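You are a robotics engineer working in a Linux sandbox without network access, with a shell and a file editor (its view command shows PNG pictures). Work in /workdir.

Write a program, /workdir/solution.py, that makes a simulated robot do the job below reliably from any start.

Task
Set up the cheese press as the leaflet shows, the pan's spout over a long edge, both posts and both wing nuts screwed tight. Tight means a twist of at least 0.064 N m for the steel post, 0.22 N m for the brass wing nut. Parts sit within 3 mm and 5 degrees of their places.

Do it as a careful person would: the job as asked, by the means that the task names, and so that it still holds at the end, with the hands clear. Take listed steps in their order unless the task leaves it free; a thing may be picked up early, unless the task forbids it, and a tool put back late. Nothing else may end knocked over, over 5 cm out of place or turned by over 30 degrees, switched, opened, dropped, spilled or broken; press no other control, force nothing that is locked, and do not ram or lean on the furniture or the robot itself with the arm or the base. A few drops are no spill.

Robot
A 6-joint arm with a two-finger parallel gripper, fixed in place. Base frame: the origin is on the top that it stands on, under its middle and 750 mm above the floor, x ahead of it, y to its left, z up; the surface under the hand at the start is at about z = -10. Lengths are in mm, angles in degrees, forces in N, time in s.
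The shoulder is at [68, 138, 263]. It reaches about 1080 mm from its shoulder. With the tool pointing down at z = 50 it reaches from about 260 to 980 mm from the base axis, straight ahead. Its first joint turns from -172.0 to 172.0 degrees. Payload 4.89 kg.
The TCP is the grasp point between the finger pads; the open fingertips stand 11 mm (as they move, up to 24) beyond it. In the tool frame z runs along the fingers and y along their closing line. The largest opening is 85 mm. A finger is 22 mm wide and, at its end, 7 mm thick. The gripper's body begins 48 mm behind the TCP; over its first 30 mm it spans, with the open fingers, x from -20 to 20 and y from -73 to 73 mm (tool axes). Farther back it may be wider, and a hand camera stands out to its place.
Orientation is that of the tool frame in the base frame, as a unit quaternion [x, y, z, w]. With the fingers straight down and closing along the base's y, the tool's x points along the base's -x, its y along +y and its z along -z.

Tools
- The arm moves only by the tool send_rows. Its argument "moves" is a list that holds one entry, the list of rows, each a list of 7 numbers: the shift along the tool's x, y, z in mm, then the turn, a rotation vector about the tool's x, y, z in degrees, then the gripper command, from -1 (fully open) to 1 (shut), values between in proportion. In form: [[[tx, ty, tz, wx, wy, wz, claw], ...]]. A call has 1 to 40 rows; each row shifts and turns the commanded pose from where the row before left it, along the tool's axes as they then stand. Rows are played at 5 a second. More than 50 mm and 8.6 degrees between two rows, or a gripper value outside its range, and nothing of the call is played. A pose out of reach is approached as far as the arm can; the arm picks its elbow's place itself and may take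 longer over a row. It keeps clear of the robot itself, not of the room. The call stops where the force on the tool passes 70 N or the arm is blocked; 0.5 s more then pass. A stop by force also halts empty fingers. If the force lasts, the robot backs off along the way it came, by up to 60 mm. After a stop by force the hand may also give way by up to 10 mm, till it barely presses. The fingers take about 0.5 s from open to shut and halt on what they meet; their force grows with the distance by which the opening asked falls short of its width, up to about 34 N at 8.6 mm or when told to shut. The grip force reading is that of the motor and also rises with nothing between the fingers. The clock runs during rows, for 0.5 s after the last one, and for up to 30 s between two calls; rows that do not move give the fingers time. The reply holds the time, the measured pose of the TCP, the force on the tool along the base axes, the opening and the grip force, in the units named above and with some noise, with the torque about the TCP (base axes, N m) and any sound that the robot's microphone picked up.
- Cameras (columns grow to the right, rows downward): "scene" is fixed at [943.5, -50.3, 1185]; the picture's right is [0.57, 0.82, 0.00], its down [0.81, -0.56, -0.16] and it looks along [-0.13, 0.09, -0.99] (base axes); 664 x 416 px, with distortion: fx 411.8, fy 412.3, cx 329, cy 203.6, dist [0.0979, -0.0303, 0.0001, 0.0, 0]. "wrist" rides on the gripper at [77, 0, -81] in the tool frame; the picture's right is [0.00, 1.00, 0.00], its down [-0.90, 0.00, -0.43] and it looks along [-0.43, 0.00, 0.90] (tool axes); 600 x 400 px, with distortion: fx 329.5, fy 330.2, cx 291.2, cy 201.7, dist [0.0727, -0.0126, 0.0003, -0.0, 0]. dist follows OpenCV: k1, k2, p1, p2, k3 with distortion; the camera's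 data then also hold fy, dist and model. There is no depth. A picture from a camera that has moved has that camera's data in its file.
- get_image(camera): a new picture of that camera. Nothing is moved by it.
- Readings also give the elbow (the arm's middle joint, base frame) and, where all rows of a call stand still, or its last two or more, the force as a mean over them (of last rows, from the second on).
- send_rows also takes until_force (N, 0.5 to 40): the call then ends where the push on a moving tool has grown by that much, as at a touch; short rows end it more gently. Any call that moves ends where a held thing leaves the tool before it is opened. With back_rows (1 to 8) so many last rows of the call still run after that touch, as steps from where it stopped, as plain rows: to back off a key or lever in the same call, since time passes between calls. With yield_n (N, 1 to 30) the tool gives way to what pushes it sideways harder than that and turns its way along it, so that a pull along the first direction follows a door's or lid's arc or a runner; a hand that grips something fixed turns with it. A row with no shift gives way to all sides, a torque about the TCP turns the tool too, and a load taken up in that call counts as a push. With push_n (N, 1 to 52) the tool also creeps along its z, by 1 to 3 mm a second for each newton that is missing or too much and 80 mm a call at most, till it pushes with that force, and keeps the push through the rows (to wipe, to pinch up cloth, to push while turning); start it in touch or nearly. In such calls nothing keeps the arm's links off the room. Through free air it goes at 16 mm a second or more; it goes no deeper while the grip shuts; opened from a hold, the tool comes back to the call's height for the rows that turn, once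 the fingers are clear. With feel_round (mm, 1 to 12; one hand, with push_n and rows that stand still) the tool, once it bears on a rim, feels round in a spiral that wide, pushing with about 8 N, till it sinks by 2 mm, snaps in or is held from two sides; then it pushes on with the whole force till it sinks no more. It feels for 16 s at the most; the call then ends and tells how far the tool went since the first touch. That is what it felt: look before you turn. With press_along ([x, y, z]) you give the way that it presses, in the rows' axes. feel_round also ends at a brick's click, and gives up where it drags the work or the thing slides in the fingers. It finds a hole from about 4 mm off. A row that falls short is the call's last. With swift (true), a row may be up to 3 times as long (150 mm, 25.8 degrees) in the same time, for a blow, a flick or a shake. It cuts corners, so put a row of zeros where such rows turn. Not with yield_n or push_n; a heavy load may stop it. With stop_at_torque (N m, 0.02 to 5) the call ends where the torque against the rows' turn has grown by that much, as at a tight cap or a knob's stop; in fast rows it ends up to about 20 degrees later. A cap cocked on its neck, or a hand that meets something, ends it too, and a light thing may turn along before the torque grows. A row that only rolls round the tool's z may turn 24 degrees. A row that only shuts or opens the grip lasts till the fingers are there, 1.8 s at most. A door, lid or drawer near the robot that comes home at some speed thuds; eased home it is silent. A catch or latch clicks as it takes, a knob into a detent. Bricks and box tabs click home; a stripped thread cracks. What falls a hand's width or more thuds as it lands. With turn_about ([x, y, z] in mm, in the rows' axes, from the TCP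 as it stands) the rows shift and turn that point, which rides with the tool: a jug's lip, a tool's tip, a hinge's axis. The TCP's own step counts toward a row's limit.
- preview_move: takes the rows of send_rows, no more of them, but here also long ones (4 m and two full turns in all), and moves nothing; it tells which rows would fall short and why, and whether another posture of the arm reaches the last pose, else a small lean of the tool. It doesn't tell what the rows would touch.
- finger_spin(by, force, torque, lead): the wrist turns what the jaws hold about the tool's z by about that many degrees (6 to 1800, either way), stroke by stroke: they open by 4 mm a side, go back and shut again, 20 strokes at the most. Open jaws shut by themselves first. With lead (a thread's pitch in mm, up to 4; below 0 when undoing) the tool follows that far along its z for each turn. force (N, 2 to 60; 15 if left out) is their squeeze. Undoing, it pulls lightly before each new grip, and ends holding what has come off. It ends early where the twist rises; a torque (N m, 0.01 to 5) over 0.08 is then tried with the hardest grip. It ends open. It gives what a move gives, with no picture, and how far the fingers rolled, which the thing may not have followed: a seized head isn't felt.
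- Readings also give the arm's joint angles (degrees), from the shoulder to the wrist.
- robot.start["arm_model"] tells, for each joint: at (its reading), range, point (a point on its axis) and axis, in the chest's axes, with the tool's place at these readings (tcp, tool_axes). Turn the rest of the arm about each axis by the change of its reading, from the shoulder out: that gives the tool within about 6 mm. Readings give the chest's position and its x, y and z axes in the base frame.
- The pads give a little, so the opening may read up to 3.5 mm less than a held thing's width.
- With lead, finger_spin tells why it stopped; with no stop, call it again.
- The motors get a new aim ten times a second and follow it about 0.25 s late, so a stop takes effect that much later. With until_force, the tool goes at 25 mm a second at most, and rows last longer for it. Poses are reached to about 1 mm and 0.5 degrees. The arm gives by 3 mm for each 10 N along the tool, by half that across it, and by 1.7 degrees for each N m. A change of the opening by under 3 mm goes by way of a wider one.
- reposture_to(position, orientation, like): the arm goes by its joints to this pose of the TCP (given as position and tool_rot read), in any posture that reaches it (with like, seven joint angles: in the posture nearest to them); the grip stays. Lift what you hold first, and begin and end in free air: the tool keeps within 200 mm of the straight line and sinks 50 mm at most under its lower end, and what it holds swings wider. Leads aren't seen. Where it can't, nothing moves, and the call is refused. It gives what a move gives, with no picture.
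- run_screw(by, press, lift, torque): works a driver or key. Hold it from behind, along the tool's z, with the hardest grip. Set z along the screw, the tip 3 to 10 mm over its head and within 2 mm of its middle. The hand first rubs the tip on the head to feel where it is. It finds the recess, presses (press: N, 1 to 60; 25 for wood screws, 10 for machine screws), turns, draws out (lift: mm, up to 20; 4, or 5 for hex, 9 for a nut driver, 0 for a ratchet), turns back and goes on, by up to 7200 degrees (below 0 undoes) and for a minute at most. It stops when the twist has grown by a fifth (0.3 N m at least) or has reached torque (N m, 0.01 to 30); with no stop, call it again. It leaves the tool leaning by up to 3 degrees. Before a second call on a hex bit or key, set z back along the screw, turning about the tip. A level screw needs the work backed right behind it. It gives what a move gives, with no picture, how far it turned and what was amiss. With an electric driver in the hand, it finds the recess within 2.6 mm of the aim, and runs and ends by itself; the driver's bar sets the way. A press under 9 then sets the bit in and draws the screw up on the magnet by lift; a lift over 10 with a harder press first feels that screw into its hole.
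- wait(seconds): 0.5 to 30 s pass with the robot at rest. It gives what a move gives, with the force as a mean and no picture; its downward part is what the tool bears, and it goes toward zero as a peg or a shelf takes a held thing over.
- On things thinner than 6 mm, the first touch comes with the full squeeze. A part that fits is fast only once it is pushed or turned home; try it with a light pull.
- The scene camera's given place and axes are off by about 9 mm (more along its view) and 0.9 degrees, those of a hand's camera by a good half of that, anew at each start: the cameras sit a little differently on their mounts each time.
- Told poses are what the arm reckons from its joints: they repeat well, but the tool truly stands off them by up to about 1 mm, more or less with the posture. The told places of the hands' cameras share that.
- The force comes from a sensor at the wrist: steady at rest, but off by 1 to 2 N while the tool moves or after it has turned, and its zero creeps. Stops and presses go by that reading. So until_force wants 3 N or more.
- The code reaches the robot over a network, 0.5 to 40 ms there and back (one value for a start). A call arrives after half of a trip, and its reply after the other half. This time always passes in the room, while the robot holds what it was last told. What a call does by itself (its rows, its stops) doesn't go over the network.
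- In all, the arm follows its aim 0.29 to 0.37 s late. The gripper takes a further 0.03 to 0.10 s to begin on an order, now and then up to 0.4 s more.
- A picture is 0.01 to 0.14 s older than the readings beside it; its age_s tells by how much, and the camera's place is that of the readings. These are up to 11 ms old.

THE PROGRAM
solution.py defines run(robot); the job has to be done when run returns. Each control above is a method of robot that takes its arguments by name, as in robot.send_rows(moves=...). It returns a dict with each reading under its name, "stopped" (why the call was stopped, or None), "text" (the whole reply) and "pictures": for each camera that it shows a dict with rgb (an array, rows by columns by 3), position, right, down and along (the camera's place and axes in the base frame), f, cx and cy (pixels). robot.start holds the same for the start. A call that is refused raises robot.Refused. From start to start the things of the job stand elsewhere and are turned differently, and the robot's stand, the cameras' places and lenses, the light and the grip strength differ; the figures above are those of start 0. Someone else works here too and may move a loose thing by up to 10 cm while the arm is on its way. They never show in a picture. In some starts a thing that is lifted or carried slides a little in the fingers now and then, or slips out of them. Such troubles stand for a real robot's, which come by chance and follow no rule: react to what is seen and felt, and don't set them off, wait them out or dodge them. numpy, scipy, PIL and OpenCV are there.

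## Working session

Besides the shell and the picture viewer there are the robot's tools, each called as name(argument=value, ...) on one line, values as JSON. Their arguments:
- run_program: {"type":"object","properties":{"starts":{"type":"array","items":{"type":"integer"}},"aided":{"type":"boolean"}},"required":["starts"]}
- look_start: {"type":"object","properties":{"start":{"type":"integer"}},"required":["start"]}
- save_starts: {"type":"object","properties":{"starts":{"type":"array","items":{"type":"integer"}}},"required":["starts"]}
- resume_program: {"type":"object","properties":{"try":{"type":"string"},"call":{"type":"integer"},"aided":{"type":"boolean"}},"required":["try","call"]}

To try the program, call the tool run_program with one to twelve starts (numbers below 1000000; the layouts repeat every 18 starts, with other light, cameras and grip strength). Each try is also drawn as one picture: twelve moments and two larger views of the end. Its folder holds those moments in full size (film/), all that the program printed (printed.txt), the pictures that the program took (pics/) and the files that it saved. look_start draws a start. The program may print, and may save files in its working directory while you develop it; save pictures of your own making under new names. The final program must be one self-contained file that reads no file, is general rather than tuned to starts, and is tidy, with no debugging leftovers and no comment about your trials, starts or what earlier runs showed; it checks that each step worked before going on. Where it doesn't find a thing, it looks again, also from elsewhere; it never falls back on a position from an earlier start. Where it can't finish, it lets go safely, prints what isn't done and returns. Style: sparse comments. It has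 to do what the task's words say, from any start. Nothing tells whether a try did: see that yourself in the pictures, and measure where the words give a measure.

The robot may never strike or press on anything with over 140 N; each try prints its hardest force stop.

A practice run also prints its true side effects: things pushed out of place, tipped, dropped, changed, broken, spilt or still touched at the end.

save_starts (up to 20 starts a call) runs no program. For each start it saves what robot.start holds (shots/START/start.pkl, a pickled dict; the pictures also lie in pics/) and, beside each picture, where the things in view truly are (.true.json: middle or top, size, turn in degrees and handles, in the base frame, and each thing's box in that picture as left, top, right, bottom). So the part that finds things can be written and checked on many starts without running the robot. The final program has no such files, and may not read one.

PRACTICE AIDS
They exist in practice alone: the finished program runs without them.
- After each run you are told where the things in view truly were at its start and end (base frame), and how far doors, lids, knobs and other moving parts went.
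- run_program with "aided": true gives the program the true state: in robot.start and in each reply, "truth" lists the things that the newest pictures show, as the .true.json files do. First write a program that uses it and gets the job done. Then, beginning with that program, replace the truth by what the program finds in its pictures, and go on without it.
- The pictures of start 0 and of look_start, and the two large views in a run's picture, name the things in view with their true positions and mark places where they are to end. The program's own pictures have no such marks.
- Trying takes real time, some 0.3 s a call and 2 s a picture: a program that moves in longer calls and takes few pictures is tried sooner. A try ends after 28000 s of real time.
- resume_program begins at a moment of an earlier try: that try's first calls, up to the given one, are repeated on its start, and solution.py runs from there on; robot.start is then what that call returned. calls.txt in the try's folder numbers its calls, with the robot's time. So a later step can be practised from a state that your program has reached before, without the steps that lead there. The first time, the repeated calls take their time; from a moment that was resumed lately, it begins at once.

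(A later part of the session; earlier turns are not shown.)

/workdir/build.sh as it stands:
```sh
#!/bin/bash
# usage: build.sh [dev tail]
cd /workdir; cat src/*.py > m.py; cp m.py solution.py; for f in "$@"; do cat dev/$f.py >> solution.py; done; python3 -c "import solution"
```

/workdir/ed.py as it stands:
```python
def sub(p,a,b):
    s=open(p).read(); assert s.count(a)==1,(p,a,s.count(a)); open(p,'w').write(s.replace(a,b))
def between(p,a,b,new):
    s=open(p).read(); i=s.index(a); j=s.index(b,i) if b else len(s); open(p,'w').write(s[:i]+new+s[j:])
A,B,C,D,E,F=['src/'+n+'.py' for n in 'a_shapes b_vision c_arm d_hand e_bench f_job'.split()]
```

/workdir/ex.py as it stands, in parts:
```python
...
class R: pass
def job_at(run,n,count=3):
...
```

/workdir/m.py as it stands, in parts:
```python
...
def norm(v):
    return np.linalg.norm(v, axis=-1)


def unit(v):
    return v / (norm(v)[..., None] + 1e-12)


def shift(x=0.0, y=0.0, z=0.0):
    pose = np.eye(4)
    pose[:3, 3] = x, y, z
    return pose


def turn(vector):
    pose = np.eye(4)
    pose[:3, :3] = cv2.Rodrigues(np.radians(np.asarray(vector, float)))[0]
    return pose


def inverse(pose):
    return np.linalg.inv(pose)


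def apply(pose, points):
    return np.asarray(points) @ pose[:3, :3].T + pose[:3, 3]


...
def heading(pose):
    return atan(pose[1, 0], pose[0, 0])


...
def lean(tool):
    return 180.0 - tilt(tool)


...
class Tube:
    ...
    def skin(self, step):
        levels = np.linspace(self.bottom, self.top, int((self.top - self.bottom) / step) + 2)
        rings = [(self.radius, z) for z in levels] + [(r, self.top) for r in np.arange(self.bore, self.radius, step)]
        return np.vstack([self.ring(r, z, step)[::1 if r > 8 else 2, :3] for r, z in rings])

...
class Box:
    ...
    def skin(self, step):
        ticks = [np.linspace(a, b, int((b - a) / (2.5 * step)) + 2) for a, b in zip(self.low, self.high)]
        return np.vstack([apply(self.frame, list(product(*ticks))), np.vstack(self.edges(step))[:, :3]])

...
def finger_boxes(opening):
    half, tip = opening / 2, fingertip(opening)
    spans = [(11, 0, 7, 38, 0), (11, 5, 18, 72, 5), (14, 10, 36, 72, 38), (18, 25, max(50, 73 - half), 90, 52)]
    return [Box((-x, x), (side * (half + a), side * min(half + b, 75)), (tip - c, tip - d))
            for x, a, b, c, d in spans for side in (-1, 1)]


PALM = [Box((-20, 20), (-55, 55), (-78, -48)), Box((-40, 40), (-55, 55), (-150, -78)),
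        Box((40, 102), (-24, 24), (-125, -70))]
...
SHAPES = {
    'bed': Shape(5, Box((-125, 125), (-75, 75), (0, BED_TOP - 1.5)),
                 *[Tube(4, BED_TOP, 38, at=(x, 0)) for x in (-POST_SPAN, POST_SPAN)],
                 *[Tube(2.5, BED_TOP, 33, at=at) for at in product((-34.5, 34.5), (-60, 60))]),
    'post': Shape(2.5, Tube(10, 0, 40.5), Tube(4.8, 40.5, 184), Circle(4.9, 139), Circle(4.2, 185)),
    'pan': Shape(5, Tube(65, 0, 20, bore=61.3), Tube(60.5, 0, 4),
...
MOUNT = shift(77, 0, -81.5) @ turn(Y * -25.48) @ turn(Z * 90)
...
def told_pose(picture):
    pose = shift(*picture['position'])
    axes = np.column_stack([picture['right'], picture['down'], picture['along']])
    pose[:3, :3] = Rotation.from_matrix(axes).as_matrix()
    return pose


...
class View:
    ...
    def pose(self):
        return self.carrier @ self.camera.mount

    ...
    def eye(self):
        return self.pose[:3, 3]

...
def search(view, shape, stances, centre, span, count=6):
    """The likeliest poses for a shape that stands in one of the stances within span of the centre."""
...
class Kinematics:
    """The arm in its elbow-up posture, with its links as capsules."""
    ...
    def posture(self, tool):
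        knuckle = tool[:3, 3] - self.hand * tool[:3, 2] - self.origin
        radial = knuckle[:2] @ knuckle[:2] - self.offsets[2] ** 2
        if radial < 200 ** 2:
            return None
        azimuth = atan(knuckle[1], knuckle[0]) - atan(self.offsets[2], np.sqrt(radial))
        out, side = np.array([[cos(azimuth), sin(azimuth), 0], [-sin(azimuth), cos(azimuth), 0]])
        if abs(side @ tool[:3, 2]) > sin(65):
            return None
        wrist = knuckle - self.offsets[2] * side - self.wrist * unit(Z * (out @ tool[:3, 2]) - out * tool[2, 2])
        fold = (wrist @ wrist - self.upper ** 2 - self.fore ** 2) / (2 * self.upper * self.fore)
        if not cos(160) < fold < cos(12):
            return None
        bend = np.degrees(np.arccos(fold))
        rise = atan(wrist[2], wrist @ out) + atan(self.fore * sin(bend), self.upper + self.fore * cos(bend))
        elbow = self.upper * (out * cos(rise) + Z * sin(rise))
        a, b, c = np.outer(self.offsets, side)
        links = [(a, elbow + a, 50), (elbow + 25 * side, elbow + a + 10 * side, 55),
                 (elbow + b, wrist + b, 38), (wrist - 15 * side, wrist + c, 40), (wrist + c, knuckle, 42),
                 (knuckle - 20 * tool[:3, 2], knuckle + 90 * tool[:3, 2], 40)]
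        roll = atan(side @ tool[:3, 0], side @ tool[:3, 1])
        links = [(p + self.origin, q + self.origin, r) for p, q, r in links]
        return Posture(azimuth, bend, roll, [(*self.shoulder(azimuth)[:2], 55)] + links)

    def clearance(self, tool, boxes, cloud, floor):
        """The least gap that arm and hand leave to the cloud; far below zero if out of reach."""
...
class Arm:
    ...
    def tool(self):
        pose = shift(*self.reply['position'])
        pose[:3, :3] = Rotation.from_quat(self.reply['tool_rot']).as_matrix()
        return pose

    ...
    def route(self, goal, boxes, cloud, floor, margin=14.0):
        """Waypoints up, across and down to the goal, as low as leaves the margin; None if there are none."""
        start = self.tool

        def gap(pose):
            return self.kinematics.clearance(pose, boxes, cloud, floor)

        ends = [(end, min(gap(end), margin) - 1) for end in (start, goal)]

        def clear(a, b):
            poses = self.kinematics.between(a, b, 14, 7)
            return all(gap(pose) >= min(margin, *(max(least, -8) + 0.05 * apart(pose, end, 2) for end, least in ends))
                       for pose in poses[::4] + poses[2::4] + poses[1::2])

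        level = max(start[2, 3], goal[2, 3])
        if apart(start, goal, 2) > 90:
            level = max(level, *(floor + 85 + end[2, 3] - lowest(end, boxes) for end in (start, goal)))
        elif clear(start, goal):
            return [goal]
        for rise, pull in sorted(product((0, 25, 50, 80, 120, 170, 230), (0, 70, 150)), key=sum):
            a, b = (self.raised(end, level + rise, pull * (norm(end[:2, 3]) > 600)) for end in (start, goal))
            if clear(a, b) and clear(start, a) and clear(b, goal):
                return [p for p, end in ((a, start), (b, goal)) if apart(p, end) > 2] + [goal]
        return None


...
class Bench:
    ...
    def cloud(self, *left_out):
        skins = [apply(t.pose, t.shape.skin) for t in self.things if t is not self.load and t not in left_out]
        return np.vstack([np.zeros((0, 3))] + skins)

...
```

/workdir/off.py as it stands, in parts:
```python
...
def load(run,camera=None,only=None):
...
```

```bash
cd /workdir && cat dev/tipper.py && cat ex.py | head -40 && grep -l "leant" runs/01[4-9]*/log.txt | xargs -I{} sh -c 'echo {}; grep "leant" {} | cut -c1-220 | head -3'
```

```text
_place = Job.place
def _tipping_place(job, side):
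    """Lays posts, springs, nuts and the pusher on their sides instead of fitting them, once each."""
    arm, kind = job.arm, job.load.kind
    if not hasattr(job, 'rng2'):
        job.rng2, job.done2 = np.random.default_rng(int(os.getcwd().split('start')[-1].split('_')[0])), set()
    if kind in ('nut', 'washer', 'spring') and side == 1 and (kind, side) not in job.done2:
        job.done2.add((kind, side))
        for _ in range(200):
            u = job.rng2.uniform
            spot = job.bed.pose @ shift(u(125, 145) if kind != 'spring' else u(90, 135), u(-65, 65), u(50, 110)) @ turn(Z * u(0, 360))
            if job.strain([spot @ inverse(job.held)], job.cloud(), 40) < 16 and job.go(spot @ inverse(job.held), needed=False):
                arm.grip(job.load.part.width + 8)
                arm.call('wait', seconds=1)
                raise Trouble('GAPDROP')
    if kind in FLANKS and side < 1 and (kind, side) not in job.done2 and not job.load.lying:
        job.done2.add((kind, side))
        pose = arm.tool @ job.held
        spot = pose[:3, 3] - unit(pose[:3, 3] * [1, 1, 0]) * (40 if norm(pose[:2, 3]) > 850 else 0)
        cloud = job.cloud()
        for _ in range(600):
            lean_by = {'post': 22, 'spring': 55, 'pusher': 70, 'nut': 75}[kind]
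            goal = shift(*spot[:2] + job.rng2.uniform(-30, 30, 2), job.table + {'pusher': 45}.get(kind, 34)) @ turn(Z * job.rng2.uniform(0, 360)) @ turn(Y * lean_by) @ turn(Z * job.rng2.uniform(0, 360)) @ inverse(job.held)
            if job.strain([goal], cloud) < 12 and not job.hemmed_in(goal @ job.held) and abs(goal[2, 1]) < 0.15 and job.go(goal, needed=False):
                arm.grip(85)
                arm.call('wait', seconds=1)
                raise Trouble('TIPPED')
    _place(job, side)


Job.place = _tipping_place
from drops import *
class R: pass
def job_at(run,n,count=3):
    run='runs/'+run
    ns=[k for k in sorted(int(f[-8:-4]) for f in glob.glob(run+'/p*.pkl')) if k<=n][-count:]
    st=pickle.load(open(f'{run}/p{ns[-1]:04d}.pkl','rb'))['state']
    r=R(); r.start=pickle.load(open(run+'/start.pkl','rb')); j=Job(r); j.table=st['table']
    for a,P,f in st['things']:
        t=Thing(a,P); t.fitted=f; j.things.append(t)
    j.bed=j.loose('bed')[0]
    for t in j.things:
        if t.fitted: j.fitted[t.kind,int(np.sign(round(apply(inverse(j.bed.pose),t.middle)[0]/95)))]=t
    return j,load(run,Camera(st['mount']),ns)
def target(vs):
    A=np.zeros((3,3)); b=np.zeros(3)
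    for v in vs:
        d=(v.carrier@MOUNT)[:3,:3]@GAZE; M=np.eye(3)-np.outer(d,d); A+=M; b+=M@(v.carrier@MOUNT)[:3,3]
    return np.linalg.solve(A,b)
def exam(j,vs,k):
    f=j.ranked(k,[j.polish(k,s,vs) for s in j.locate(k,vs,target(vs),30+0.4*SHAPES[k].radius)[:3]],0)
    return f[0] if f else None
if __name__=='__main__':
    ims=[]
    for a in sys.argv[1:]:
        run,n,k=a.split(':'); j,vs=job_at(run,int(n)); s=exam(j,vs,k); sh=SHAPES[k]
        print(a,round(s.score,2),apply(s.pose,sh.middle),s.pose[:3,2],[round(judge([v],sh,s.pose).score,2) for v in vs])
        pickle.dump(s.pose,open(f'/tmp/{a}.pkl','wb'))
        for v,it in zip(vs,([(sh,s.pose)],[],[])): ims.append(crop(v,apply(s.pose,sh.middle),it,int(25+1.1*sh.radius),300))
    mont(ims,'v/a.png',3,1)
runs/017_start41/log.txt
406 1059.5 probe<lower<enter until_force=4 [709.5 -36.3 112.5] F [-0.3 -0.1 -0.5] tz 0.03 o 47.7 j6 13.4 the forearm leant on something, up to 9 =
407 1062.2 probe<lower<enter until_force=4 [709.1 -36.7 105.9] F [0.5 -0.3 0.5] tz 0.02 o 47.7 j6 13.3 stopped=stopped in row 11: the force on the tool changed by as much as was ask the forearm leant on something, up to 
runs/018_start6/log.txt
148 434.6 probe<lower<enter until_force=3 [712.2 63.5 95.6] F [0.7 0.5 0.4] tz -0.04 o 9.7 j6 12.3 stopped=stopped in row 7: the force on the tool changed by as much as was aske the forearm leant on something, up to 10=
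156 445.1 probe<lower<enter until_force=3 [711.2 63.7 95.5] F [-0.2 0.1 0.5] tz 0.02 o 9.7 j6 12.3 stopped=stopped in row 6: the force on the tool changed by as much as was aske the forearm leant on something, up to 9 =
162 452.3 probe<lower<enter until_force=3 [710.9 64.6 95.5] F [0.5 -0.3 2.0] tz 0.03 o 9.7 j6 12.3 stopped=stopped in row 7: the force on the tool changed by as much as was aske the forearm leant on something, up to 7 =
runs/019_start2/log.txt
192 696.4 probe<pick<install until_force=7 [402.9 291.5 21.4] F [0.5 0.2 -0.3] tz 0.02 o 20.5 j6 78.0 the forearm leant on something, up to 4 =
193 697.8 probe<pick<install until_force=7 [401.7 292.8 16.4] F [-0.1 0.0 0.5] tz -0.02 o 20.5 j6 77.6 stopped=stopped in row 3: the force on the tool changed by as much as was aske the forearm leant on something, up to 
runs/019_start7/log.txt
653 1978.2 probe<pick<install until_force=7 [749.5 192.7 48.0] F [-0.3 0.2 -0.2] tz 0.0 o 35.6 j6 105.6 the forearm leant on something, up to 13=
654 1979.5 probe<pick<install until_force=7 [752.7 193.4 48.9] F [-0.2 0.1 -0.2] tz -0.01 o 35.6 j6 105.5 the forearm leant on something, up to 50= hardest press of base, trunk or arm so f=50 N
655 1980.6 grip<take<pick [751.6 193.2 48.8] F [1.26 0.48 3.85] tz 0.0 o 19.6 j6 105.3 the forearm leant on something, up to 50= hardest press of base, trunk or arm so f=50 N
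```

```bash
cd /workdir && cat src/a_shapes.py
```

```text
"""Assembles the cheese press: posts, pan, mold, follower, pusher, bar, springs, yoke, washers, nuts.

Lengths are in mm and angles in degrees. Poses are 4x4 matrices in the base frame; a part's own
frame has its origin in the middle of its underside.
"""
from collections import namedtuple
from contextlib import suppress
from functools import lru_cache
from itertools import islice, permutations, product

import cv2
import numpy as np
from scipy.spatial import KDTree
from scipy.spatial.transform import Rotation

X, Y, Z = np.eye(3)
BOARD, BED_TOP, POST_SPAN = 8.0, 25.0, 95.0


class Trouble(Exception):
    """A step did not work out."""


class Lost(Exception):
    """The job cannot be finished."""


# ---------------------------------------------------------------- geometry

def sin(angle):
    return np.sin(np.radians(angle))


def cos(angle):
    return np.cos(np.radians(angle))


def atan(y, x):
    return np.degrees(np.arctan2(y, x))


def wrap(angle, period=360.0):
    return (angle + period / 2) % period - period / 2


def norm(v):
    return np.linalg.norm(v, axis=-1)


def unit(v):
    return v / (norm(v)[..., None] + 1e-12)


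def shift(x=0.0, y=0.0, z=0.0):
    pose = np.eye(4)
    pose[:3, 3] = x, y, z
    return pose


def turn(vector):
    pose = np.eye(4)
    pose[:3, :3] = cv2.Rodrigues(np.radians(np.asarray(vector, float)))[0]
    return pose


def inverse(pose):
    return np.linalg.inv(pose)


def apply(pose, points):
    return np.asarray(points) @ pose[:3, :3].T + pose[:3, 3]


def nudged(pose, by, spin=(0, 0, 0)):
    """The pose shifted along, and turned on the spot about, the base axes."""
    out = turn(spin) @ pose
    out[:3, 3] = pose[:3, 3] + by
    return out


def rotation_between(a, b):
    return Rotation.from_matrix(a[:3, :3].T @ b[:3, :3]).as_rotvec(degrees=True)


def swing(a, b):
    """The shortest rotation vector that takes direction a to direction b."""
    axis = np.cross(a, b)
    return unit(axis) * atan(norm(axis), a @ b)


def heading(pose):
    return atan(pose[1, 0], pose[0, 0])


def tilt(pose):
    return atan(norm(pose[:2, 2]), pose[2, 2])


def upright(pose):
    return shift(*pose[:3, 3]) @ turn(Z * heading(pose))


def lean(tool):
    return 180.0 - tilt(tool)


def apart(a, b, axes=3):
    return norm(a[:axes, 3] - b[:axes, 3])


def downward(yaw, pitch=0.0):
    """Tool orientation; a positive pitch swings the fingertips toward the camera's side."""
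    return turn(Z * yaw) @ turn(Y * (180.0 + pitch))


def segment(a, b, step):
    count = int(np.clip(round(norm(b - a) / step), 1, 26))
    points = a + (np.arange(count)[:, None] + 0.5) / count * (b - a)
    return np.hstack([points, np.tile(unit(b - a), (count, 1))])


def slab(start, ray, low, high):
    ray = np.where(abs(ray) < 1e-9, 1e-9, ray)
    a, b = (low - start) / ray, (high - start) / ray
    return np.minimum(a, b), np.maximum(a, b)


class Tube:
    """An upright cylinder with an optional bore; with no height it is a mere circle."""

    def __init__(self, radius, bottom, top, bore=0.0, at=(0.0, 0.0)):
        self.radius, self.bottom, self.top, self.bore = radius, bottom, top, bore
        self.at = np.array([*at, 0.0])

    def ring(self, radius, z, step):
        angle = np.linspace(0, 360, max(12, int(2 * np.pi * radius / step)), endpoint=False)
        out = np.column_stack([cos(angle), sin(angle), 0 * angle])
        return np.hstack([self.at + radius * out + Z * z, np.cross(Z, out)])

    def edges(self, step):
        return [self.ring(r, z, step) for r in (self.radius, self.bore) if r for z in {self.bottom, self.top}]

    def limbs(self, eye, step):
        toward = (eye - self.at) * [1, 1, 0]
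        if self.top == self.bottom or norm(toward) <= self.radius * 1.01:
            return []
        near = self.radius / norm(toward)
        side = np.array([-toward[1], toward[0], 0]) / norm(toward) * np.sqrt(1 - near ** 2)
        feet = [self.at + self.radius * (near * unit(toward) + s * side) for s in (-1, 1)]
        return [segment(foot + Z * self.bottom, foot + Z * self.top, step) for foot in feet]

    def skin(self, step):
        levels = np.linspace(self.bottom, self.top, int((self.top - self.bottom) / step) + 2)
        rings = [(self.radius, z) for z in levels] + [(r, self.top) for r in np.arange(self.bore, self.radius, step)]
        return np.vstack([self.ring(r, z, step)[::1 if r > 8 else 2, :3] for r, z in rings])

    def crossed(self, start, ray):
        near, far = slab(start[:, 2], ray[:, 2], self.bottom, self.top)
        p, d = start[:, :2] - self.at[:2], ray[:, :2]
        a, b, c = (d * d).sum(1) + 1e-12, (p * d).sum(1), (p * p).sum(1)

        def within(radius):
            root = np.sqrt(np.maximum(b * b - a * (c - radius ** 2), 0))
            return np.maximum(np.minimum(far, (root - b) / a).clip(0, 1) - np.maximum(near, (-root - b) / a).clip(0, 1), 0)
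        return within(self.radius) - within(self.bore)


class Circle(Tube):
    """A level circle that counts for more than its length."""

    def __init__(self, radius, z):
        super().__init__(radius, z, z)

    def edges(self, step):
        return [self.ring(self.radius, self.top, step / 3)]


class Box:
    def __init__(self, xs, ys, zs, frame=np.eye(4)):
        self.low, self.high = np.sort(np.array([xs, ys, zs], float)).T
        self.frame, self.back = frame, inverse(frame)
        self.corners = apply(frame, list(product(*zip(self.low, self.high))))

    def edges(self, step):
        return [segment(self.corners[i], self.corners[i | bit], step)
                for i in range(8) for bit in (1, 2, 4) if not i & bit]

    def limbs(self, eye, step):
        return []

    def skin(self, step):
        ticks = [np.linspace(a, b, int((b - a) / (2.5 * step)) + 2) for a, b in zip(self.low, self.high)]
        return np.vstack([apply(self.frame, list(product(*ticks))), np.vstack(self.edges(step))[:, :3]])

    def crossed(self, start, ray):
        near, far = slab(apply(self.back, start), ray @ self.frame[:3, :3], self.low, self.high)
        return np.maximum(far.min(1).clip(0, 1) - near.max(1).clip(0, 1), 0)

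    def distance(self, points):
        local = apply(self.back, points)
        out = np.maximum(self.low - local, local - self.high)
        return norm(np.maximum(out, 0)) + np.minimum(out.max(-1), 0)


class Plate:
    """A convex outline in the xz plane, with a thickness along y."""

    def __init__(self, outline, thickness):
        self.ring = np.insert(np.array(outline, float), 1, 0, axis=1)
        self.sides = list(zip(self.ring, np.roll(self.ring, 1, 0)))
        self.half = Y * thickness / 2
        normals = unit(np.cross(self.ring - np.roll(self.ring, 1, 0), Y))
        normals *= np.sign(normals[0] @ (self.ring[0] - self.ring.mean(0)))
        self.normals = np.vstack([normals, Y, -Y])
        self.reaches = np.append((normals * self.ring).sum(1), [thickness / 2] * 2)

    def edges(self, step):
        return [segment(a + face, b + face, step) for a, b in self.sides for face in (self.half, -self.half)]

    def limbs(self, eye, step):
        return []

    def skin(self, step):
        return np.vstack([self.ring + self.half, self.ring - self.half])

    def crossed(self, start, ray):
        pace = ray @ self.normals.T + 1e-9
        meets = (self.reaches - start @ self.normals.T) / pace
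        return np.maximum(np.where(pace > 0, meets, 1).min(1).clip(0, 1) - np.where(pace < 0, meets, 0).max(1).clip(0, 1), 0)


class Wire:
    def __init__(self, start, end):
        self.start, self.end = np.array(start, float), np.array(end, float)

    def edges(self, step):
        return [segment(self.start, self.end, step)]

    def limbs(self, eye, step):
        return []

    def crossed(self, start, ray):
        return np.zeros(len(start))


class Shape:
    """A union of solids. Edges are rows of a point and the edge's direction there."""

    def __init__(self, step, *solids):
        self.step, self.solids = step, solids
        self.edges = np.vstack([e for solid in solids for e in solid.edges(step)])
        self.bounds = Box(*zip(self.edges[:, :3].min(0), self.edges[:, :3].max(0)))
        self.height = self.bounds.high[2]
        self.middle = Z * self.height / 2
        self.radius = norm(self.edges[:, :3] - self.middle).max()
        self._skin = None

    @property
    def skin(self):
        if self._skin is None:
            self._skin = np.vstack([solid.skin(max(8.0, 1.2 * self.step)) for solid in self.solids])
        return self._skin

    def hides(self, pose, points, eye, depth=0.6):
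        back = inverse(pose)
        start = apply(back, points)
        ray = apply(back, eye) - start
        return sum(solid.crossed(start, ray) for solid in self.solids) * norm(ray) > depth

    def holds(self, pose, points):
        start = apply(inverse(pose), points)
        return sum(solid.crossed(start, 0.1 + 0 * start) for solid in self.solids) > 0.5

    def outline(self, pose, eye):
        """The edges seen from the eye, in the shape's frame."""
        eye = apply(inverse(pose), eye)
        edges = np.vstack([self.edges] + [e for solid in self.solids for e in solid.limbs(eye, self.step)])
        return edges[~self.hides(np.eye(4), edges[:, :3], eye)]


def bar_shape(width, height):
    holes = [Tube(5.8, z, z, at=(x, 0)) for x in (-POST_SPAN, POST_SPAN) for z in (0, height)]
    return Shape(1.6, Box((-115, 115), (-width / 2, width / 2), (0, height)), *holes)


def fingertip(opening):
    """How far the fingertips stand beyond the TCP."""
    return np.sqrt(57.15 ** 2 - (opening / 2 - 6) ** 2) - 33.15


def pinch(spot, yaw, pitch, width, drop):
    """The tool pose that has the spot between the pads, with the fingers reaching drop below it."""
    slope = abs(sin(pitch))
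    inset = min(11, 0.5 * drop / (slope + 1e-9))
    contact = np.array([-np.sign(pitch) * (11 - inset), 0, fingertip(width) - (drop - inset * slope) / cos(pitch)])
    return shift(*spot) @ downward(yaw, pitch) @ shift(*-contact)


def lowest(pose, boxes):
    return min(apply(pose, box.corners)[:, 2].min() for box in boxes)


@lru_cache
def finger_boxes(opening):
    half, tip = opening / 2, fingertip(opening)
    spans = [(11, 0, 7, 38, 0), (11, 5, 18, 72, 5), (14, 10, 36, 72, 38), (18, 25, max(50, 73 - half), 90, 52)]
    return [Box((-x, x), (side * (half + a), side * min(half + b, 75)), (tip - c, tip - d))
            for x, a, b, c, d in spans for side in (-1, 1)]


PALM = [Box((-20, 20), (-55, 55), (-78, -48)), Box((-40, 40), (-55, 55), (-150, -78)),
        Box((40, 102), (-24, 24), (-125, -70))]
FINGERS = Shape(0.5, *[Wire(*np.array(ends) * [1, side, 1]) for side in (-1, 1) for ends in (
    [(11, 44.2, -25), (11, 44.2, 6)], [(11, 49.35, -25), (11, 49.35, 0)], [(-11, 42.75, -20), (-11, 42.75, 6)],
    [(-7, 42.6, 10.4), (7, 42.6, 10.4)], [(11, 44.6, -26.85), (11, 48.6, -26.85)], [(10.2, 43.6, 8.3), (10.2, 48, 8.3)])])
WING = np.array([(8.5, 2), (19, 5), (22.5, 17.5), (20.7, 21.7), (13, 21.7), (8.5, 12)])
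CARD = shift(0, -96.5, 0) @ turn(X * 60)
SPOUT = Shape(1.5, *[Box((s * 8.5, s * 11), (-88, -64), (1, 13)) for s in (-1, 1)])
HOLLOW = Shape(3, Circle(13.7, 0))
SHAPES = {
    'bed': Shape(5, Box((-125, 125), (-75, 75), (0, BED_TOP - 1.5)),
                 *[Tube(4, BED_TOP, 38, at=(x, 0)) for x in (-POST_SPAN, POST_SPAN)],
                 *[Tube(2.5, BED_TOP, 33, at=at) for at in product((-34.5, 34.5), (-60, 60))]),
    'post': Shape(2.5, Tube(10, 0, 40.5), Tube(4.8, 40.5, 184), Circle(4.9, 139), Circle(4.2, 185)),
    'pan': Shape(5, Tube(65, 0, 20, bore=61.3), Tube(60.5, 0, 4),
                 *[Tube(2.2, 4, 10, at=at) for at in product((-38, 38), (-38, 38))], *SPOUT.solids),
    'mold': Shape(5, Tube(50, 0, 70, bore=47), Tube(47, 0, 42)),
    'follower': Shape(4, Tube(46, 0, 10), Tube(13, 10, 34)),
    'pusher': Shape(3, Tube(24, 0, 45)),
    'bar': bar_shape(36, 16),
    'spring': Shape(1.8, Tube(9.8, 0.5, 31, bore=6.8)),
    'yoke': bar_shape(30, 12),
    'washer': Shape(1.5, Tube(13, 0, 5, bore=5.35)),
    'nut': Shape(1.5, Tube(9.5, 0, 12, bore=5), *[Plate(WING * [s, 1], 4) for s in (-1, 1)]),
    'leaflet': Shape(10, Box((-210, 210), (0, 306), (-1.5, 1.5), CARD)),
}
```

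```bash
cd /workdir && cat > fa.py <<'EOF'
from ex import *
import re
def case(run,pic,calls):
    j,vs=job_at(run,pic,1)
    o=pickle.load(open(f'runs/{run}/p{pic:04d}.pkl','rb'))
    print(run,[ (t['name'],t['centre'],t['yaw']) for t in o['truth'] if 'leaf' in t['name']], [(t.kind,t.pose[:3,3].round(),round(heading(t.pose))) for t in j.things if t.kind=='leaflet'])
    T=vs[-1].carrier.copy()
    for line in open(f'runs/{run}/log.txt'):
        a=line.split()
        if a[0].isdigit() and int(a[0]) in calls:
            T[:3,3]=[float(x) for x in re.search(r'\[(.*?)\]',line).group(1).split()]
            P=j.kinematics.posture(T)
            out=[]
            for i,(p,q,r) in enumerate(P.links):
                best=(999,)
                for t in j.things:
                    if t.kind==o['state']['load'] and not t.fitted: continue
                    near=apply(t.pose,t.shape.skin)-p
                    al=(near@(q-p)/((q-p)@(q-p))).clip(0,1)
                    d=norm(near-al[:,None]*(q-p))-r
                    if d.min()<best[0]: best=(round(d.min()),t.kind,round(al[d.argmin()],2),(near[d.argmin()]+p-P.links[3][1]).round())
                if best[0]<45: out.append((i,best))
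            print(a[0],round(P.azimuth),round(P.bend),round(lean(T)),'leant' in line,out, 'fore dir',unit(P.links[3][1]-P.links[3][0]).round(2))
case('019_start7',652,(651,653,654))
import glob
def lastpic(run,n): return max(k for k in (int(f[-8:-4]) for f in glob.glob(f'runs/{run}/p*.pkl')) if k<n)
case('017_start41',lastpic('017_start41',406),(405,406,407))
case('018_start6',lastpic('018_start6',148),(147,148,))
case('019_start2',lastpic('019_start2',192),(192,193))
EOF
python3 fa.py
```

```text
019_start7 [] [('leaflet', array([407., 376.,  -0.]), 32)]
651 15 74 28 False [] fore dir [ 0.8   0.22 -0.55]
653 14 76 28 True [(3, (28, 'post', np.float64(1.0), array([  9.,  -6., -65.]))), (4, (25, 'post', np.float64(0.09), array([  9.,  -6., -65.])))] fore dir [ 0.76  0.18 -0.63]
654 14 76 28 True [(3, (28, 'post', np.float64(1.0), array([  6.,  -7., -66.]))), (4, (26, 'post', np.float64(0.09), array([  6.,  -7., -66.])))] fore dir [ 0.76  0.18 -0.62]
017_start41 [('cheese press leaflet', [413.0, -170.0, 123.0], 104.0)] [('leaflet', array([ 413., -169.,  -10.]), 104)]
405 -7 118 62 False [(3, (28, 'leaflet', np.float64(1.0), array([-54.,   1., -39.]))), (4, (19, 'leaflet', np.float64(0.0), array([-47., -26., -39.])))] fore dir [ 0.2  -0.02 -0.98]
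406 -7 118 62 True [(3, (23, 'leaflet', np.float64(1.0), array([-54.,   1., -29.]))), (4, (13, 'leaflet', np.float64(0.0), array([-47., -26., -29.])))] fore dir [ 0.18 -0.02 -0.98]
407 -7 117 62 True [(3, (20, 'leaflet', np.float64(1.0), array([-46., -26., -22.]))), (4, (9, 'leaflet', np.float64(0.0), array([-46., -26., -22.])))] fore dir [ 0.17 -0.02 -0.99]
018_start6 [] [('leaflet', array([364.,  27., -10.]), 94)]
147 4 112 70 False [(3, (30, 'leaflet', np.float64(1.0), array([-63.,   4., -26.]))), (4, (26, 'leaflet', np.float64(0.96), array([-70., 116., -26.]))), (5, (24, 'leaflet', np.float64(0.0), array([-70., 116., -26.])))] fore dir [ 0.14  0.01 -0.99]
148 4 112 70 True [(3, (29, 'leaflet', np.float64(1.0), array([-62.,   4., -23.]))), (4, (24, 'leaflet', np.float64(0.96), array([-69., 116., -23.]))), (5, (23, 'leaflet', np.float64(0.0), array([-69., 116., -23.])))] fore dir [ 0.14  0.01 -0.99]
019_start2 [] [('leaflet', array([369.,  -3., -10.]), 109)]
192 11 135 21 True [(3, (26, 'leaflet', np.float64(1.0), array([-56., -18., -24.]))), (4, (21, 'leaflet', np.float64(0.0), array([-47., -45., -24.]))), (5, (37, 'leaflet', np.float64(0.0), array([-95., 116., -35.])))] fore dir [ 0.26  0.05 -0.96]
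193 12 135 21 True [(3, (24, 'leaflet', np.float64(1.0), array([-56., -19., -19.]))), (4, (19, 'leaflet', np.float64(0.0), array([-46., -46., -19.]))), (5, (34, 'leaflet', np.float64(0.0), array([-89., 117., -40.])))] fore dir [ 0.24  0.05 -0.97]
```

```bash
cd /workdir && cat > fb.py <<'EOF'
from ex import *
run,pic='019_start7',652
j,vs=job_at(run,pic,1)
o=pickle.load(open(f'runs/{run}/p{pic:04d}.pkl','rb'))
st=j.arm.robot.start; m=st['arm_model']; print(m, st['chest position'])
q=np.array(o['last']['joint angles']); print(q, o['last']['elbow'])
T=np.eye(4); pts=[]
for i in range(7):
    p=np.array(m['point'][i])+st['chest position']; pts.append(apply(T,p))
    T=T@shift(*p)@turn(np.array(m['axis'][i])*(q[i]-m['at'][i]))@shift(*-p)
print(np.round(pts)); print(apply(T,np.add(m['tcp'],st['chest position'])),o['last']['position'])
P=j.kinematics.posture(vs[-1].carrier)
for l in P.links: print(np.round(l[0]),np.round(l[1]),l[2])
print([(t.kind,t.pose[:3,3].round()) for t in j.things if t.kind=='post'])
EOF
python3 fb.py; ls runs/019_start7/film | head -20
```

```text
{'at': [5.75, -7.89, 0.0, 126.34, 118.23, 90.01, 5.84], 'range': [[-170.0, 170.0], [-95.0, 112.0], [0.0, 0.0], [2.0, 164.0], [-66.0, 273.0], [-170.0, 170.0], [-175.0, 175.0]], 'point': [[60.0, 0.0, 0.0], [46.2, 137.3, 0.0], [46.2, 137.3, 0.0], [1.3, 1.1, 421.0], [344.2, 35.6, 234.2], [331.5, 162.0, 234.2], [430.6, 171.9, 133.8]], 'axis': [[0.0, 0.0, 1.0], [-0.1001, 0.995, 0.0], [0.0, 0.0, 0.0], [-0.1001, 0.995, 0.0], [0.1001, -0.995, 0.0], [-0.995, -0.1001, 0.004], [-0.004, -0.0006, -1.0]], 'slides': [False, False, False, False, False, False, False], 'tcp': [430.0, 171.9, -8.2], 'tool_axes': [[-1.0, 0.0016, 0.004], [0.0016, 1.0, -0.0006], [-0.004, -0.0006, -1.0]]} [0.2, -0.1, 263.1]
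[ 15.4  50.1   0.   73.5 115.7 116.7 107.4] [373.1, 93.0, 536.0]
[[ 60.  -0. 263.]
 [ 24. 133. 263.]
 [ 24. 133. 263.]
 [373.  93. 536.]
 [688. 180. 319.]
 [654. 302. 319.]
 [749. 282. 216.]]
[749.57 215.88  90.82] [749.3, 215.7, 90.6]
[ 60.  -0. 263.] [ 18. 152. 263.] 55
[ 24. 133. 263.] [338. 219. 536.] 50
[368. 111. 536.] [335. 229. 536.] 55
[373.  93. 536.] [687. 180. 318.] 38
[693. 159. 318.] [654. 302. 318.] 40
[654. 302. 318.] [749. 329. 305.] 42
[749. 338. 322.] [749. 287. 225.] 40
[('post', array([563.,  15.,  25.])), ('post', array([696., 151.,  25.]))]
00_0s.png
01_76s.png
02_130s.png
03_287s.png
04_491s.png
05_687s.png
06_1116s.png
07_1470s.png
08_1807s.png
09_2243s.png
10_2619s.png
11_3206s.png
```

```bash
cd /workdir && sed -n 655,660p runs/019_start7/calls.txt | cut -c1-600; cat t.py; grep -h "hardest" runs/01[4-9]*/printed.txt | head; for d in runs/01[4-9]*; do grep -m1 -o "stops so far.*" $d/log.txt | sed "s|^|$d |"; done
```

```text
655 1980.6 s send_rows
656 1982.6 s send_rows
657 1991.6 s send_rows
658 1994.8 s send_rows
659 2000.3 s send_rows
660 2009.2 s send_rows
from off import *
import json
LEAF={6:(365,28,93),10:(384,-143,104),11:(311,305,30),12:(363,321,51)}
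class R: pass
for s in map(int,sys.argv[1:]):
    r=R(); r.start=pickle.load(open(f'shots/{s}/start.pkl','rb'))
    T=truth(json.load(open(f'shots/{s}/pics/000_scene.true.json'))['things'])
    j=Job(r); j.things=[Thing(k,P) for k,P in T]; j.bed=j.loose('bed')[0]; j.table=j.bed.pose[2,3]
    if s in LEAF: j.things.append(Thing('leaflet',shift(*LEAF[s][:2],j.table)@turn(Z*LEAF[s][2])))
    j.leaflet=j.loose('leaflet')[0]; j.rib_heading=heading(j.loose('bar')[0].pose)
    t=time.time();g=j.free_place_for_leaflet();print(s,'leaflet',(g-j.leaflet.pose)[:2,3],round(heading(g)-heading(j.leaflet.pose)),round(time.time()-t),end=' ');j.leaflet.pose=g
    for k,p in PARTS.items():
        for side in p.sides:
            try: th,(_,h,_)=j.choose(k,side)
            except Trouble: print(k,'FAIL',end=' ');continue
            tool=th.pose@h; po=j.kinematics.posture(tool); gap=j.kinematics.clearance(tool,PALM,j.cloud(th),j.table+8)
            c,sp=j.best_spin(k,side,inverse(h),j.cloud(th))
            if lean(tool)>1 or gap<24 or c>8: print('%s[l%d b%d r%d g%d c%d]'%(k,round(lean(tool)),po.bend,po.roll,gap,c),end=' ')
            th.pose=j.seat(k,side)@shift(z=-5*(k=='post'))@turn(Z*sp);th.fitted=True;j.fitted[k,side]=th
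    print(round(time.time()-t),flush=True)
runs/019_start7 stops so far=1, the hardest at 85 N
```

```bash
cd /workdir && cat > fb.py <<'EOF'
from ex import *
run,pic='019_start7',652
j,vs=job_at(run,pic,1)
T0=vs[-1].carrier
best=None
for s in range(360):
    T=turn(Z*s)@T0; T[:3,3]=[723.7,151.9,153]
    P=j.kinematics.posture(T)
    if abs(P.roll+166.6)<0.7:
        print(s,P[:3])
        for z in (193,153,140,120,100):
            T[2,3]=z
            print(z,apply(inverse(T),[696,151,210]).round(), round(j.kinematics.clearance(T,PALM,j.cloud(),0)), round(j.kinematics.clearance(T,PALM+finger_boxes(20),j.cloud(),0)))
EOF
python3 fb.py; grep -A3 "^658" runs/019_start7/log.txt | cut -c1-400; python3 - <<'EOF'
import pickle
o=pickle.load(open('/workdir/runs/019_start7/p0666.pkl','rb'))
print([(t['name'],t['centre'],t['yaw'],t['tilt']) for t in o['truth'] if 'post' in t['name'] or 'bed' in t['name']])
o=pickle.load(open('/workdir/runs/019_start7/p0649.pkl','rb'))
print([(t['name'],t['centre'],t['yaw'],t['tilt']) for t in o['truth'] if 'post' in t['name'] or 'bed' in t['name']])
EOF
```

```text
254 (np.float64(-0.9649577479840286), np.float64(62.98145760353402), np.float64(-166.49688435932362))
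193 [-31.   9.  -3.] 30 2
153 [-50.   9. -38.] 27 -3
140 [-56.   9. -50.] 26 -1
120 [-65.   9. -67.] 23 -1
100 [-75.   9. -85.] 12 4
255 (np.float64(-0.8231887323214853), np.float64(62.737155558656404), np.float64(-167.26670862194214))
193 [-31.   8.  -3.] 30 3
153 [-50.   8. -38.] 27 -3
140 [-56.   8. -50.] 27 -1
120 [-65.   8. -67.] 23 0
100 [-75.   8. -85.] 12 4
658 1994.8 follow<go<_tipping_place [723.7 151.9 153.0] F [6.3 -12.1 11.0] tz -0.72 o 19.6 j6 -166.6 stopped=stopped in row 14: the force on the tool passed its limit at 85 N (the hardest press of base, trunk or arm so f=50 N stops so far=1, the hardest at 85 N
  !! fitting the spring: the arm was held up: stopped in row 14: the force on the tool passed its limit at 85 N (the readings are from after the stop); the commanded pose is now the measured one
659 2000.3 probe<lift<put_back until_force=20 [723.4 152.4 268.3] F [0.1 -0.2 -0.4] tz 0.0 o 19.6 j6 -166.7 hardest press of base, trunk or arm so f=50 N stops so far=1, the hardest at 85 N
660 2009.2 follow<go<put_back [748.5 193.0 267.8] F [-7.9 12.2 -2.4] tz 0.47 o 19.6 j6 105.5 hardest press of base, trunk or arm so f=50 N stops so far=1, the hardest at 85 N
[('marble press bed', [629.0, 73.0, 19.0], 43.0, 0), ('steel post', [699.0, 137.0, 118.0], -93.0, 0), ('steel post', [559.0, 8.0, 118.0], -27.0, 0)]
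[('marble press bed', [630.0, 84.0, 19.0], 46.0, 0), ('steel post', [696.0, 152.0, 118.0], -90.0, 0), ('steel post', [565.0, 15.0, 118.0], -24.0, 0)]
```

View /workdir/runs/019_start7/film/08_1807s.png

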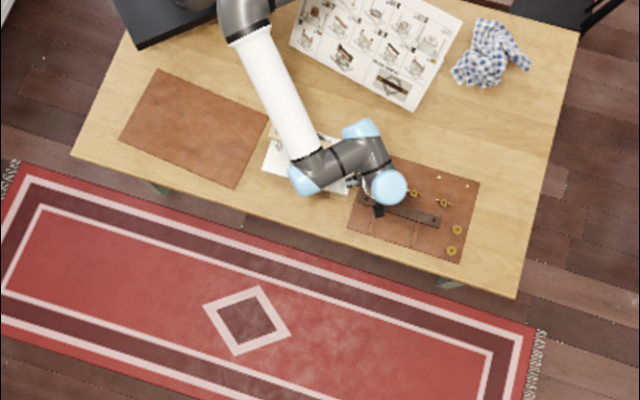

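```bash
cd /workdir && (python3 t.py 0 1 7 8 9 > /tmp/t_old1.txt & python3 t.py 11 12 13 14 15 17 > /tmp/t_old2.txt; wait; cat /tmp/t_old?.txt) && python3 - <<'EOF'
from ed import *
sub(C,"""                 (elbow + b, wrist + b, 38), (wrist - 15 * side, wrist + c, 40), (wrist + c, knuckle, 42),
                 (knuckle - 20 * tool[:3, 2], knuckle + 90 * tool[:3, 2], 40)]""",
"""                 (elbow + b, wrist + b, 38), (wrist, wrist + 2 * b, 64), (wrist - 15 * side, wrist + c, 40),
                 (wrist + c, knuckle, 42), (knuckle - 20 * tool[:3, 2], knuckle + 90 * tool[:3, 2], 40)]""")
sub(D,"""        ends = [(end, min(gap(end), margin) - 1) for end in (start, goal)]""",
"""        ends = [(end, np.clip(gap(end), least, margin) - 1) for end, least in ((start, -7), (goal, 0.5))]""")
sub(D,"max(least, -8) + 0.05","least + 0.05")
EOF
./build.sh log full
```

```text
0 leaflet [0. 0.] 0 11 spring[l0 b88 r134 g19 c2] 29
1 leaflet [20. 20.] -24 11 post[l21 b43 r4 g30 c0] pan[l7 b152 r-2 g30 c4] spring[l0 b82 r140 g17 c1] washer[l21 b26 r-10 g21 c1] washer[l35 b32 r-12 g25 c1] nut[l7 b34 r-31 g30 c0] 25
7 leaflet [0. 0.] 0 10 post[l21 b43 r4 g30 c0] pan[l7 b154 r2 g30 c4] spring[l0 b82 r140 g20 c1] washer[l21 b26 r-10 g18 c0] washer[l35 b30 r-23 g26 c1] nut[l7 b35 r-31 g30 c0] 22
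8 leaflet [0. 0.] 0 8 post[l21 b43 r4 g30 c0] pan[l7 b148 r0 g30 c4] spring[l0 b82 r140 g18 c1] washer[l28 b33 r-33 g13 c0] washer[l35 b25 r-35 g23 c0] nut[l7 b34 r-31 g29 c0] 21
9 leaflet [0. 0.] -24 9 post[l21 b43 r4 g30 c0] pan[l7 b148 r1 g30 c4] spring[l0 b82 r140 g21 c1] washer[l21 b26 r-10 g18 c0] washer[l35 b30 r-23 g26 c1] nut[l7 b34 r-31 g30 c0] 21
11 leaflet [0. 0.] 0 10 post[l21 b43 r4 g30 c0] pan[l7 b148 r0 g30 c4] spring[l21 b80 r87 g30 c0] washer[l21 b26 r-10 g13 c0] washer[l35 b25 r-35 g18 c0] nut[l7 b34 r-31 g30 c0] 24
12 leaflet [0. 0.] -12 10 post[l14 b32 r-11 g30 c1] pan[l7 b147 r-4 g30 c4] spring[l0 b82 r140 g17 c1] washer[l28 b37 r-10 g20 c0] washer[l35 b32 r-12 g26 c1] nut[l7 b35 r-31 g26 c0] 27
13 leaflet [0. 0.] -8 10 post[l21 b43 r4 g30 c0] pan[l7 b153 r3 g30 c4] spring[l0 b70 r8 g19 c2] spring[l0 b82 r155 g17 c2] washer[l28 b37 r-10 g20 c0] washer[l35 b32 r-12 g26 c1] nut[l7 b35 r-31 g30 c0] 24
14 leaflet [0. 0.] -8 8 post[l21 b43 r4 g30 c0] pan[l7 b152 r2 g30 c4] spring[l0 b82 r110 g17 c1] washer[l21 b26 r-10 g12 c0] washer[l35 b25 r-35 g13 c0] nut[l7 b34 r-31 g25 c0] 21
15 leaflet [0. 0.] 0 9 post[l21 b43 r4 g30 c0] pan[l7 b151 r0 g30 c4] washer[l21 b26 r-10 g19 c0] washer[l35 b30 r-23 g26 c1] nut[l7 b35 r-31 g30 c0] 21
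17 leaflet [ 0. 10.] -24 7 post[l21 b43 r4 g30 c0] pan[l7 b152 r0 g30 c4] spring[l0 b82 r140 g17 c1] washer[l21 b26 r-10 g16 c1] washer[l35 b30 r-23 g26 c1] nut[l7 b34 r-31 g30 c0] 18
```

```bash
cd /workdir && (python3 t.py 0 1 7 8 9 > /tmp/t_new1.txt & python3 t.py 11 12 13 14 15 17 > /tmp/t_new2.txt; wait; cat /tmp/t_new?.txt)
```

```text
0 leaflet [0. 0.] 0 10 spring[l0 b86 r-40 g18 c2] spring[l0 b88 r134 g19 c2] yoke[l14 b66 r-79 g30 c4] 27
1 leaflet [20. 20.] -24 8 post[l21 b43 r4 g30 c0] pan[l7 b152 r-2 g30 c4] spring[l0 b70 r8 g23 c2] spring[l0 b82 r140 g17 c1] washer[l21 b26 r-10 g21 c1] washer[l35 b32 r-12 g25 c1] nut[l7 b34 r-31 g30 c0] 22
7 leaflet [0. 0.] 0 10 post[l21 b43 r4 g30 c0] pan[l7 b154 r2 g30 c4] spring[l0 b70 r8 g19 c2] spring[l0 b82 r140 g20 c1] washer[l21 b26 r-10 g18 c0] washer[l35 b30 r-23 g26 c1] nut[l7 b35 r-31 g30 c0] 25
8 leaflet [0. 0.] 0 10 post[l21 b43 r4 g30 c0] pan[l7 b148 r0 g30 c4] spring[l7 b63 r7 g28 c1] spring[l0 b82 r140 g18 c1] washer[l28 b33 r-33 g13 c0] washer[l35 b25 r-35 g23 c0] nut[l7 b34 r-31 g29 c0] 24
9 leaflet [0. 0.] -24 10 post[l21 b43 r4 g30 c0] pan[l7 b148 r1 g30 c4] spring[l0 b70 r8 g18 c2] spring[l0 b82 r140 g21 c1] washer[l21 b26 r-10 g18 c0] washer[l35 b30 r-23 g26 c1] nut[l7 b34 r-31 g30 c0] 23
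11 leaflet [0. 0.] 0 10 post[l21 b43 r4 g30 c0] pan[l7 b148 r0 g30 c4] spring[l0 b82 r140 g20 c1] spring[l7 b63 r22 g24 c0] washer[l21 b26 r-10 g13 c0] washer[l35 b25 r-35 g18 c0] nut[l0 b53 r-33 g20 c0] nut[l7 b34 r-31 g30 c0] 24
12 leaflet [0. 0.] -12 9 post[l14 b32 r-11 g30 c1] pan[l7 b147 r-4 g30 c4] spring[l0 b82 r140 g17 c1] washer[l28 b37 r-10 g20 c0] washer[l35 b32 r-12 g26 c1] nut[l7 b35 r-31 g26 c0] 22
13 leaflet [0. 0.] -8 10 post[l21 b43 r4 g30 c0] pan[l7 b153 r3 g30 c4] spring[l0 b70 r8 g19 c2] spring[l0 b82 r155 g17 c2] washer[l28 b37 r-10 g20 c0] washer[l35 b32 r-12 g26 c1] nut[l7 b35 r-31 g30 c0] 25
14 leaflet [0. 0.] -8 10 post[l21 b43 r4 g30 c0] pan[l7 b152 r2 g30 c4] spring[l7 b63 r7 g19 c1] spring[l0 b82 r110 g17 c1] yoke[l7 b47 r-37 g30 c4] washer[l21 b26 r-10 g12 c0] washer[l35 b25 r-35 g13 c0] nut[l7 b43 r-32 g30 c0] nut[l7 b34 r-31 g25 c0] 24
15 leaflet [0. 0.] 0 10 post[l21 b43 r4 g30 c0] pan[l7 b151 r0 g30 c4] spring[l0 b70 r8 g19 c2] washer[l21 b26 r-10 g19 c0] washer[l35 b30 r-23 g26 c1] nut[l7 b35 r-31 g30 c0] 23
17 leaflet [ 0. 10.] -24 9 post[l21 b43 r4 g30 c0] pan[l7 b152 r0 g30 c4] spring[l0 b70 r8 g18 c2] spring[l0 b82 r140 g17 c1] washer[l21 b26 r-10 g16 c1] washer[l35 b30 r-23 g26 c1] nut[l7 b34 r-31 g30 c0] 23
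```

```bash
cd /workdir && cat > fb.py <<'EOF'
from ex import *
import re
res={}
for run in sorted(glob.glob('runs/01[3-9]*')):
    r=R(); r.start=pickle.load(open(run+'/start.pkl','rb')); K=Kinematics(r.start); pic=None
    for line in open(run+'/log.txt'):
        a=line.split()
        if not a or not a[0].isdigit(): continue
        if a[1]=='PIC': pic=int(a[0]); continue
        if a[2].startswith('grip<take<pick') or a[2].startswith('grip<release'):
            try: o=pickle.load(open(f'{run}/p{pic:04d}.pkl','rb'))
            except Exception: continue
            if 'wrist' not in o['pictures'] or 'let_go' in a[2]: continue
            T=told_pose(o['pictures']['wrist'])@inverse(MOUNT); T[:3,3]=[float(x) for x in re.search(r'\[(.*?)\]',line).group(1).split()]
            P=K.posture(T)
            if not P: continue
            for k,pose,f in o['state']['things']:
                if k not in('post','leaflet') or (k=='post' and not f): continue
                sk=apply(pose,SHAPES[k].solids[0].skin(3) if k=='leaflet' else SHAPES[k].skin)
                for i,(p,q,rad) in enumerate(P.links):
                    if i<3 or i==4: continue
                    near=sk-p; al=(near@(q-p)/((q-p)@(q-p))).clip(0,1); d=norm(near-al[:,None]*(q-p)); m=d.argmin()
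                    if d[m]<72: res.setdefault((i,k),[]).append((round(d[m]),round(float(al[m]),1),'leant' in line,run[5:]+':'+a[0],tuple(int(x) for x in (near[m]-al[m]*(q-p)))))
for k,v in sorted(res.items()): print(k,sorted(v)[:7])
EOF
python3 fb.py
```

```text
(3, 'leaflet') [(55, 1.0, False, '017_start41:408', (-47, -9, -26)), (60, 1.0, False, '019_start2:194', (-50, -17, -27)), (67, 1.0, False, '018_start2:917', (-55, -18, -33)), (70, 1.0, False, '018_start6:888', (-61, -6, -31)), (71, 1.0, False, '019_start2:226', (-60, -17, -33))]
(3, 'post') [(51, 0.7, False, '015_start29:357', (-12, -11, -48)), (52, 0.7, False, '017_start27:481', (-21, 25, -40)), (53, 0.7, False, '015_start26:362', (-15, 5, -50)), (54, 0.7, False, '015_start33:341', (-22, 24, -42)), (54, 0.7, False, '017_start7:561', (-22, 26, -41)), (55, 0.7, False, '015_start7:352', (-23, 27, -41)), (57, 0.7, False, '019_start7:835', (-15, -4, -54))]
(5, 'leaflet') [(49, 0.0, False, '017_start41:408', (-40, -9, -26)), (53, 1.0, False, '018_start12:965', (-28, 37, -23)), (56, 1.0, False, '018_start12:159', (-31, 38, -25)), (57, 1.0, False, '019_start12:1271', (-32, 34, -30)), (58, 0.0, False, '019_start2:194', (-47, -17, -27)), (61, 0.0, False, '018_start6:888', (-52, 0, -31)), (64, 0.0, False, '018_start2:917', (-51, -17, -33))]
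(5, 'post') [(57, 0.7, False, '018_start1:955', (16, 1, -53)), (64, 1.0, False, '018_start2:2028', (-41, 33, -35)), (65, 1.0, False, '018_start2:1088', (-41, 32, -37)), (65, 1.0, False, '018_start2:1276', (-41, 33, -37)), (66, 0.1, True, '019_start7:655', (4, 1, -65)), (66, 1.0, False, '018_start2:1652', (-42, 34, -36)), (66, 1.0, False, '018_start2:1840', (-43, 34, -36))]
(6, 'leaflet') [(53, 0.0, False, '018_start12:965', (-28, 37, -23)), (56, 0.0, False, '018_start12:159', (-31, 38, -25)), (57, 0.0, False, '019_start12:1271', (-32, 34, -30))]
(6, 'post') [(64, 0.0, False, '018_start2:2028', (-41, 33, -35)), (65, 0.0, False, '018_start2:1088', (-41, 32, -37)), (65, 0.0, False, '018_start2:1276', (-41, 33, -37)), (66, 0.0, False, '018_start2:1652', (-42, 34, -36)), (66, 0.0, False, '018_start2:1840', (-43, 34, -36)), (66, 0.0, False, '018_start2:2216', (-44, 33, -35)), (67, 0.0, False, '018_start2:1464', (-42, 35, -37))]
(7, 'post') [(61, 1.0, False, '015_start7:164', (0, -61, 1)), (62, 1.0, False, '015_start26:156', (1, -62, 1)), (62, 1.0, False, '015_start31:220', (0, -62, -3)), (62, 1.0, False, '015_start33:152', (-1, -62, 1)), (62, 1.0, False, '018_start1:348', (5, 62, 1)), (62, 1.0, False, '018_start6:736', (43, -44, 1)), (62, 1.0, False, '019_start6:312', (43, -44, -4))]
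```

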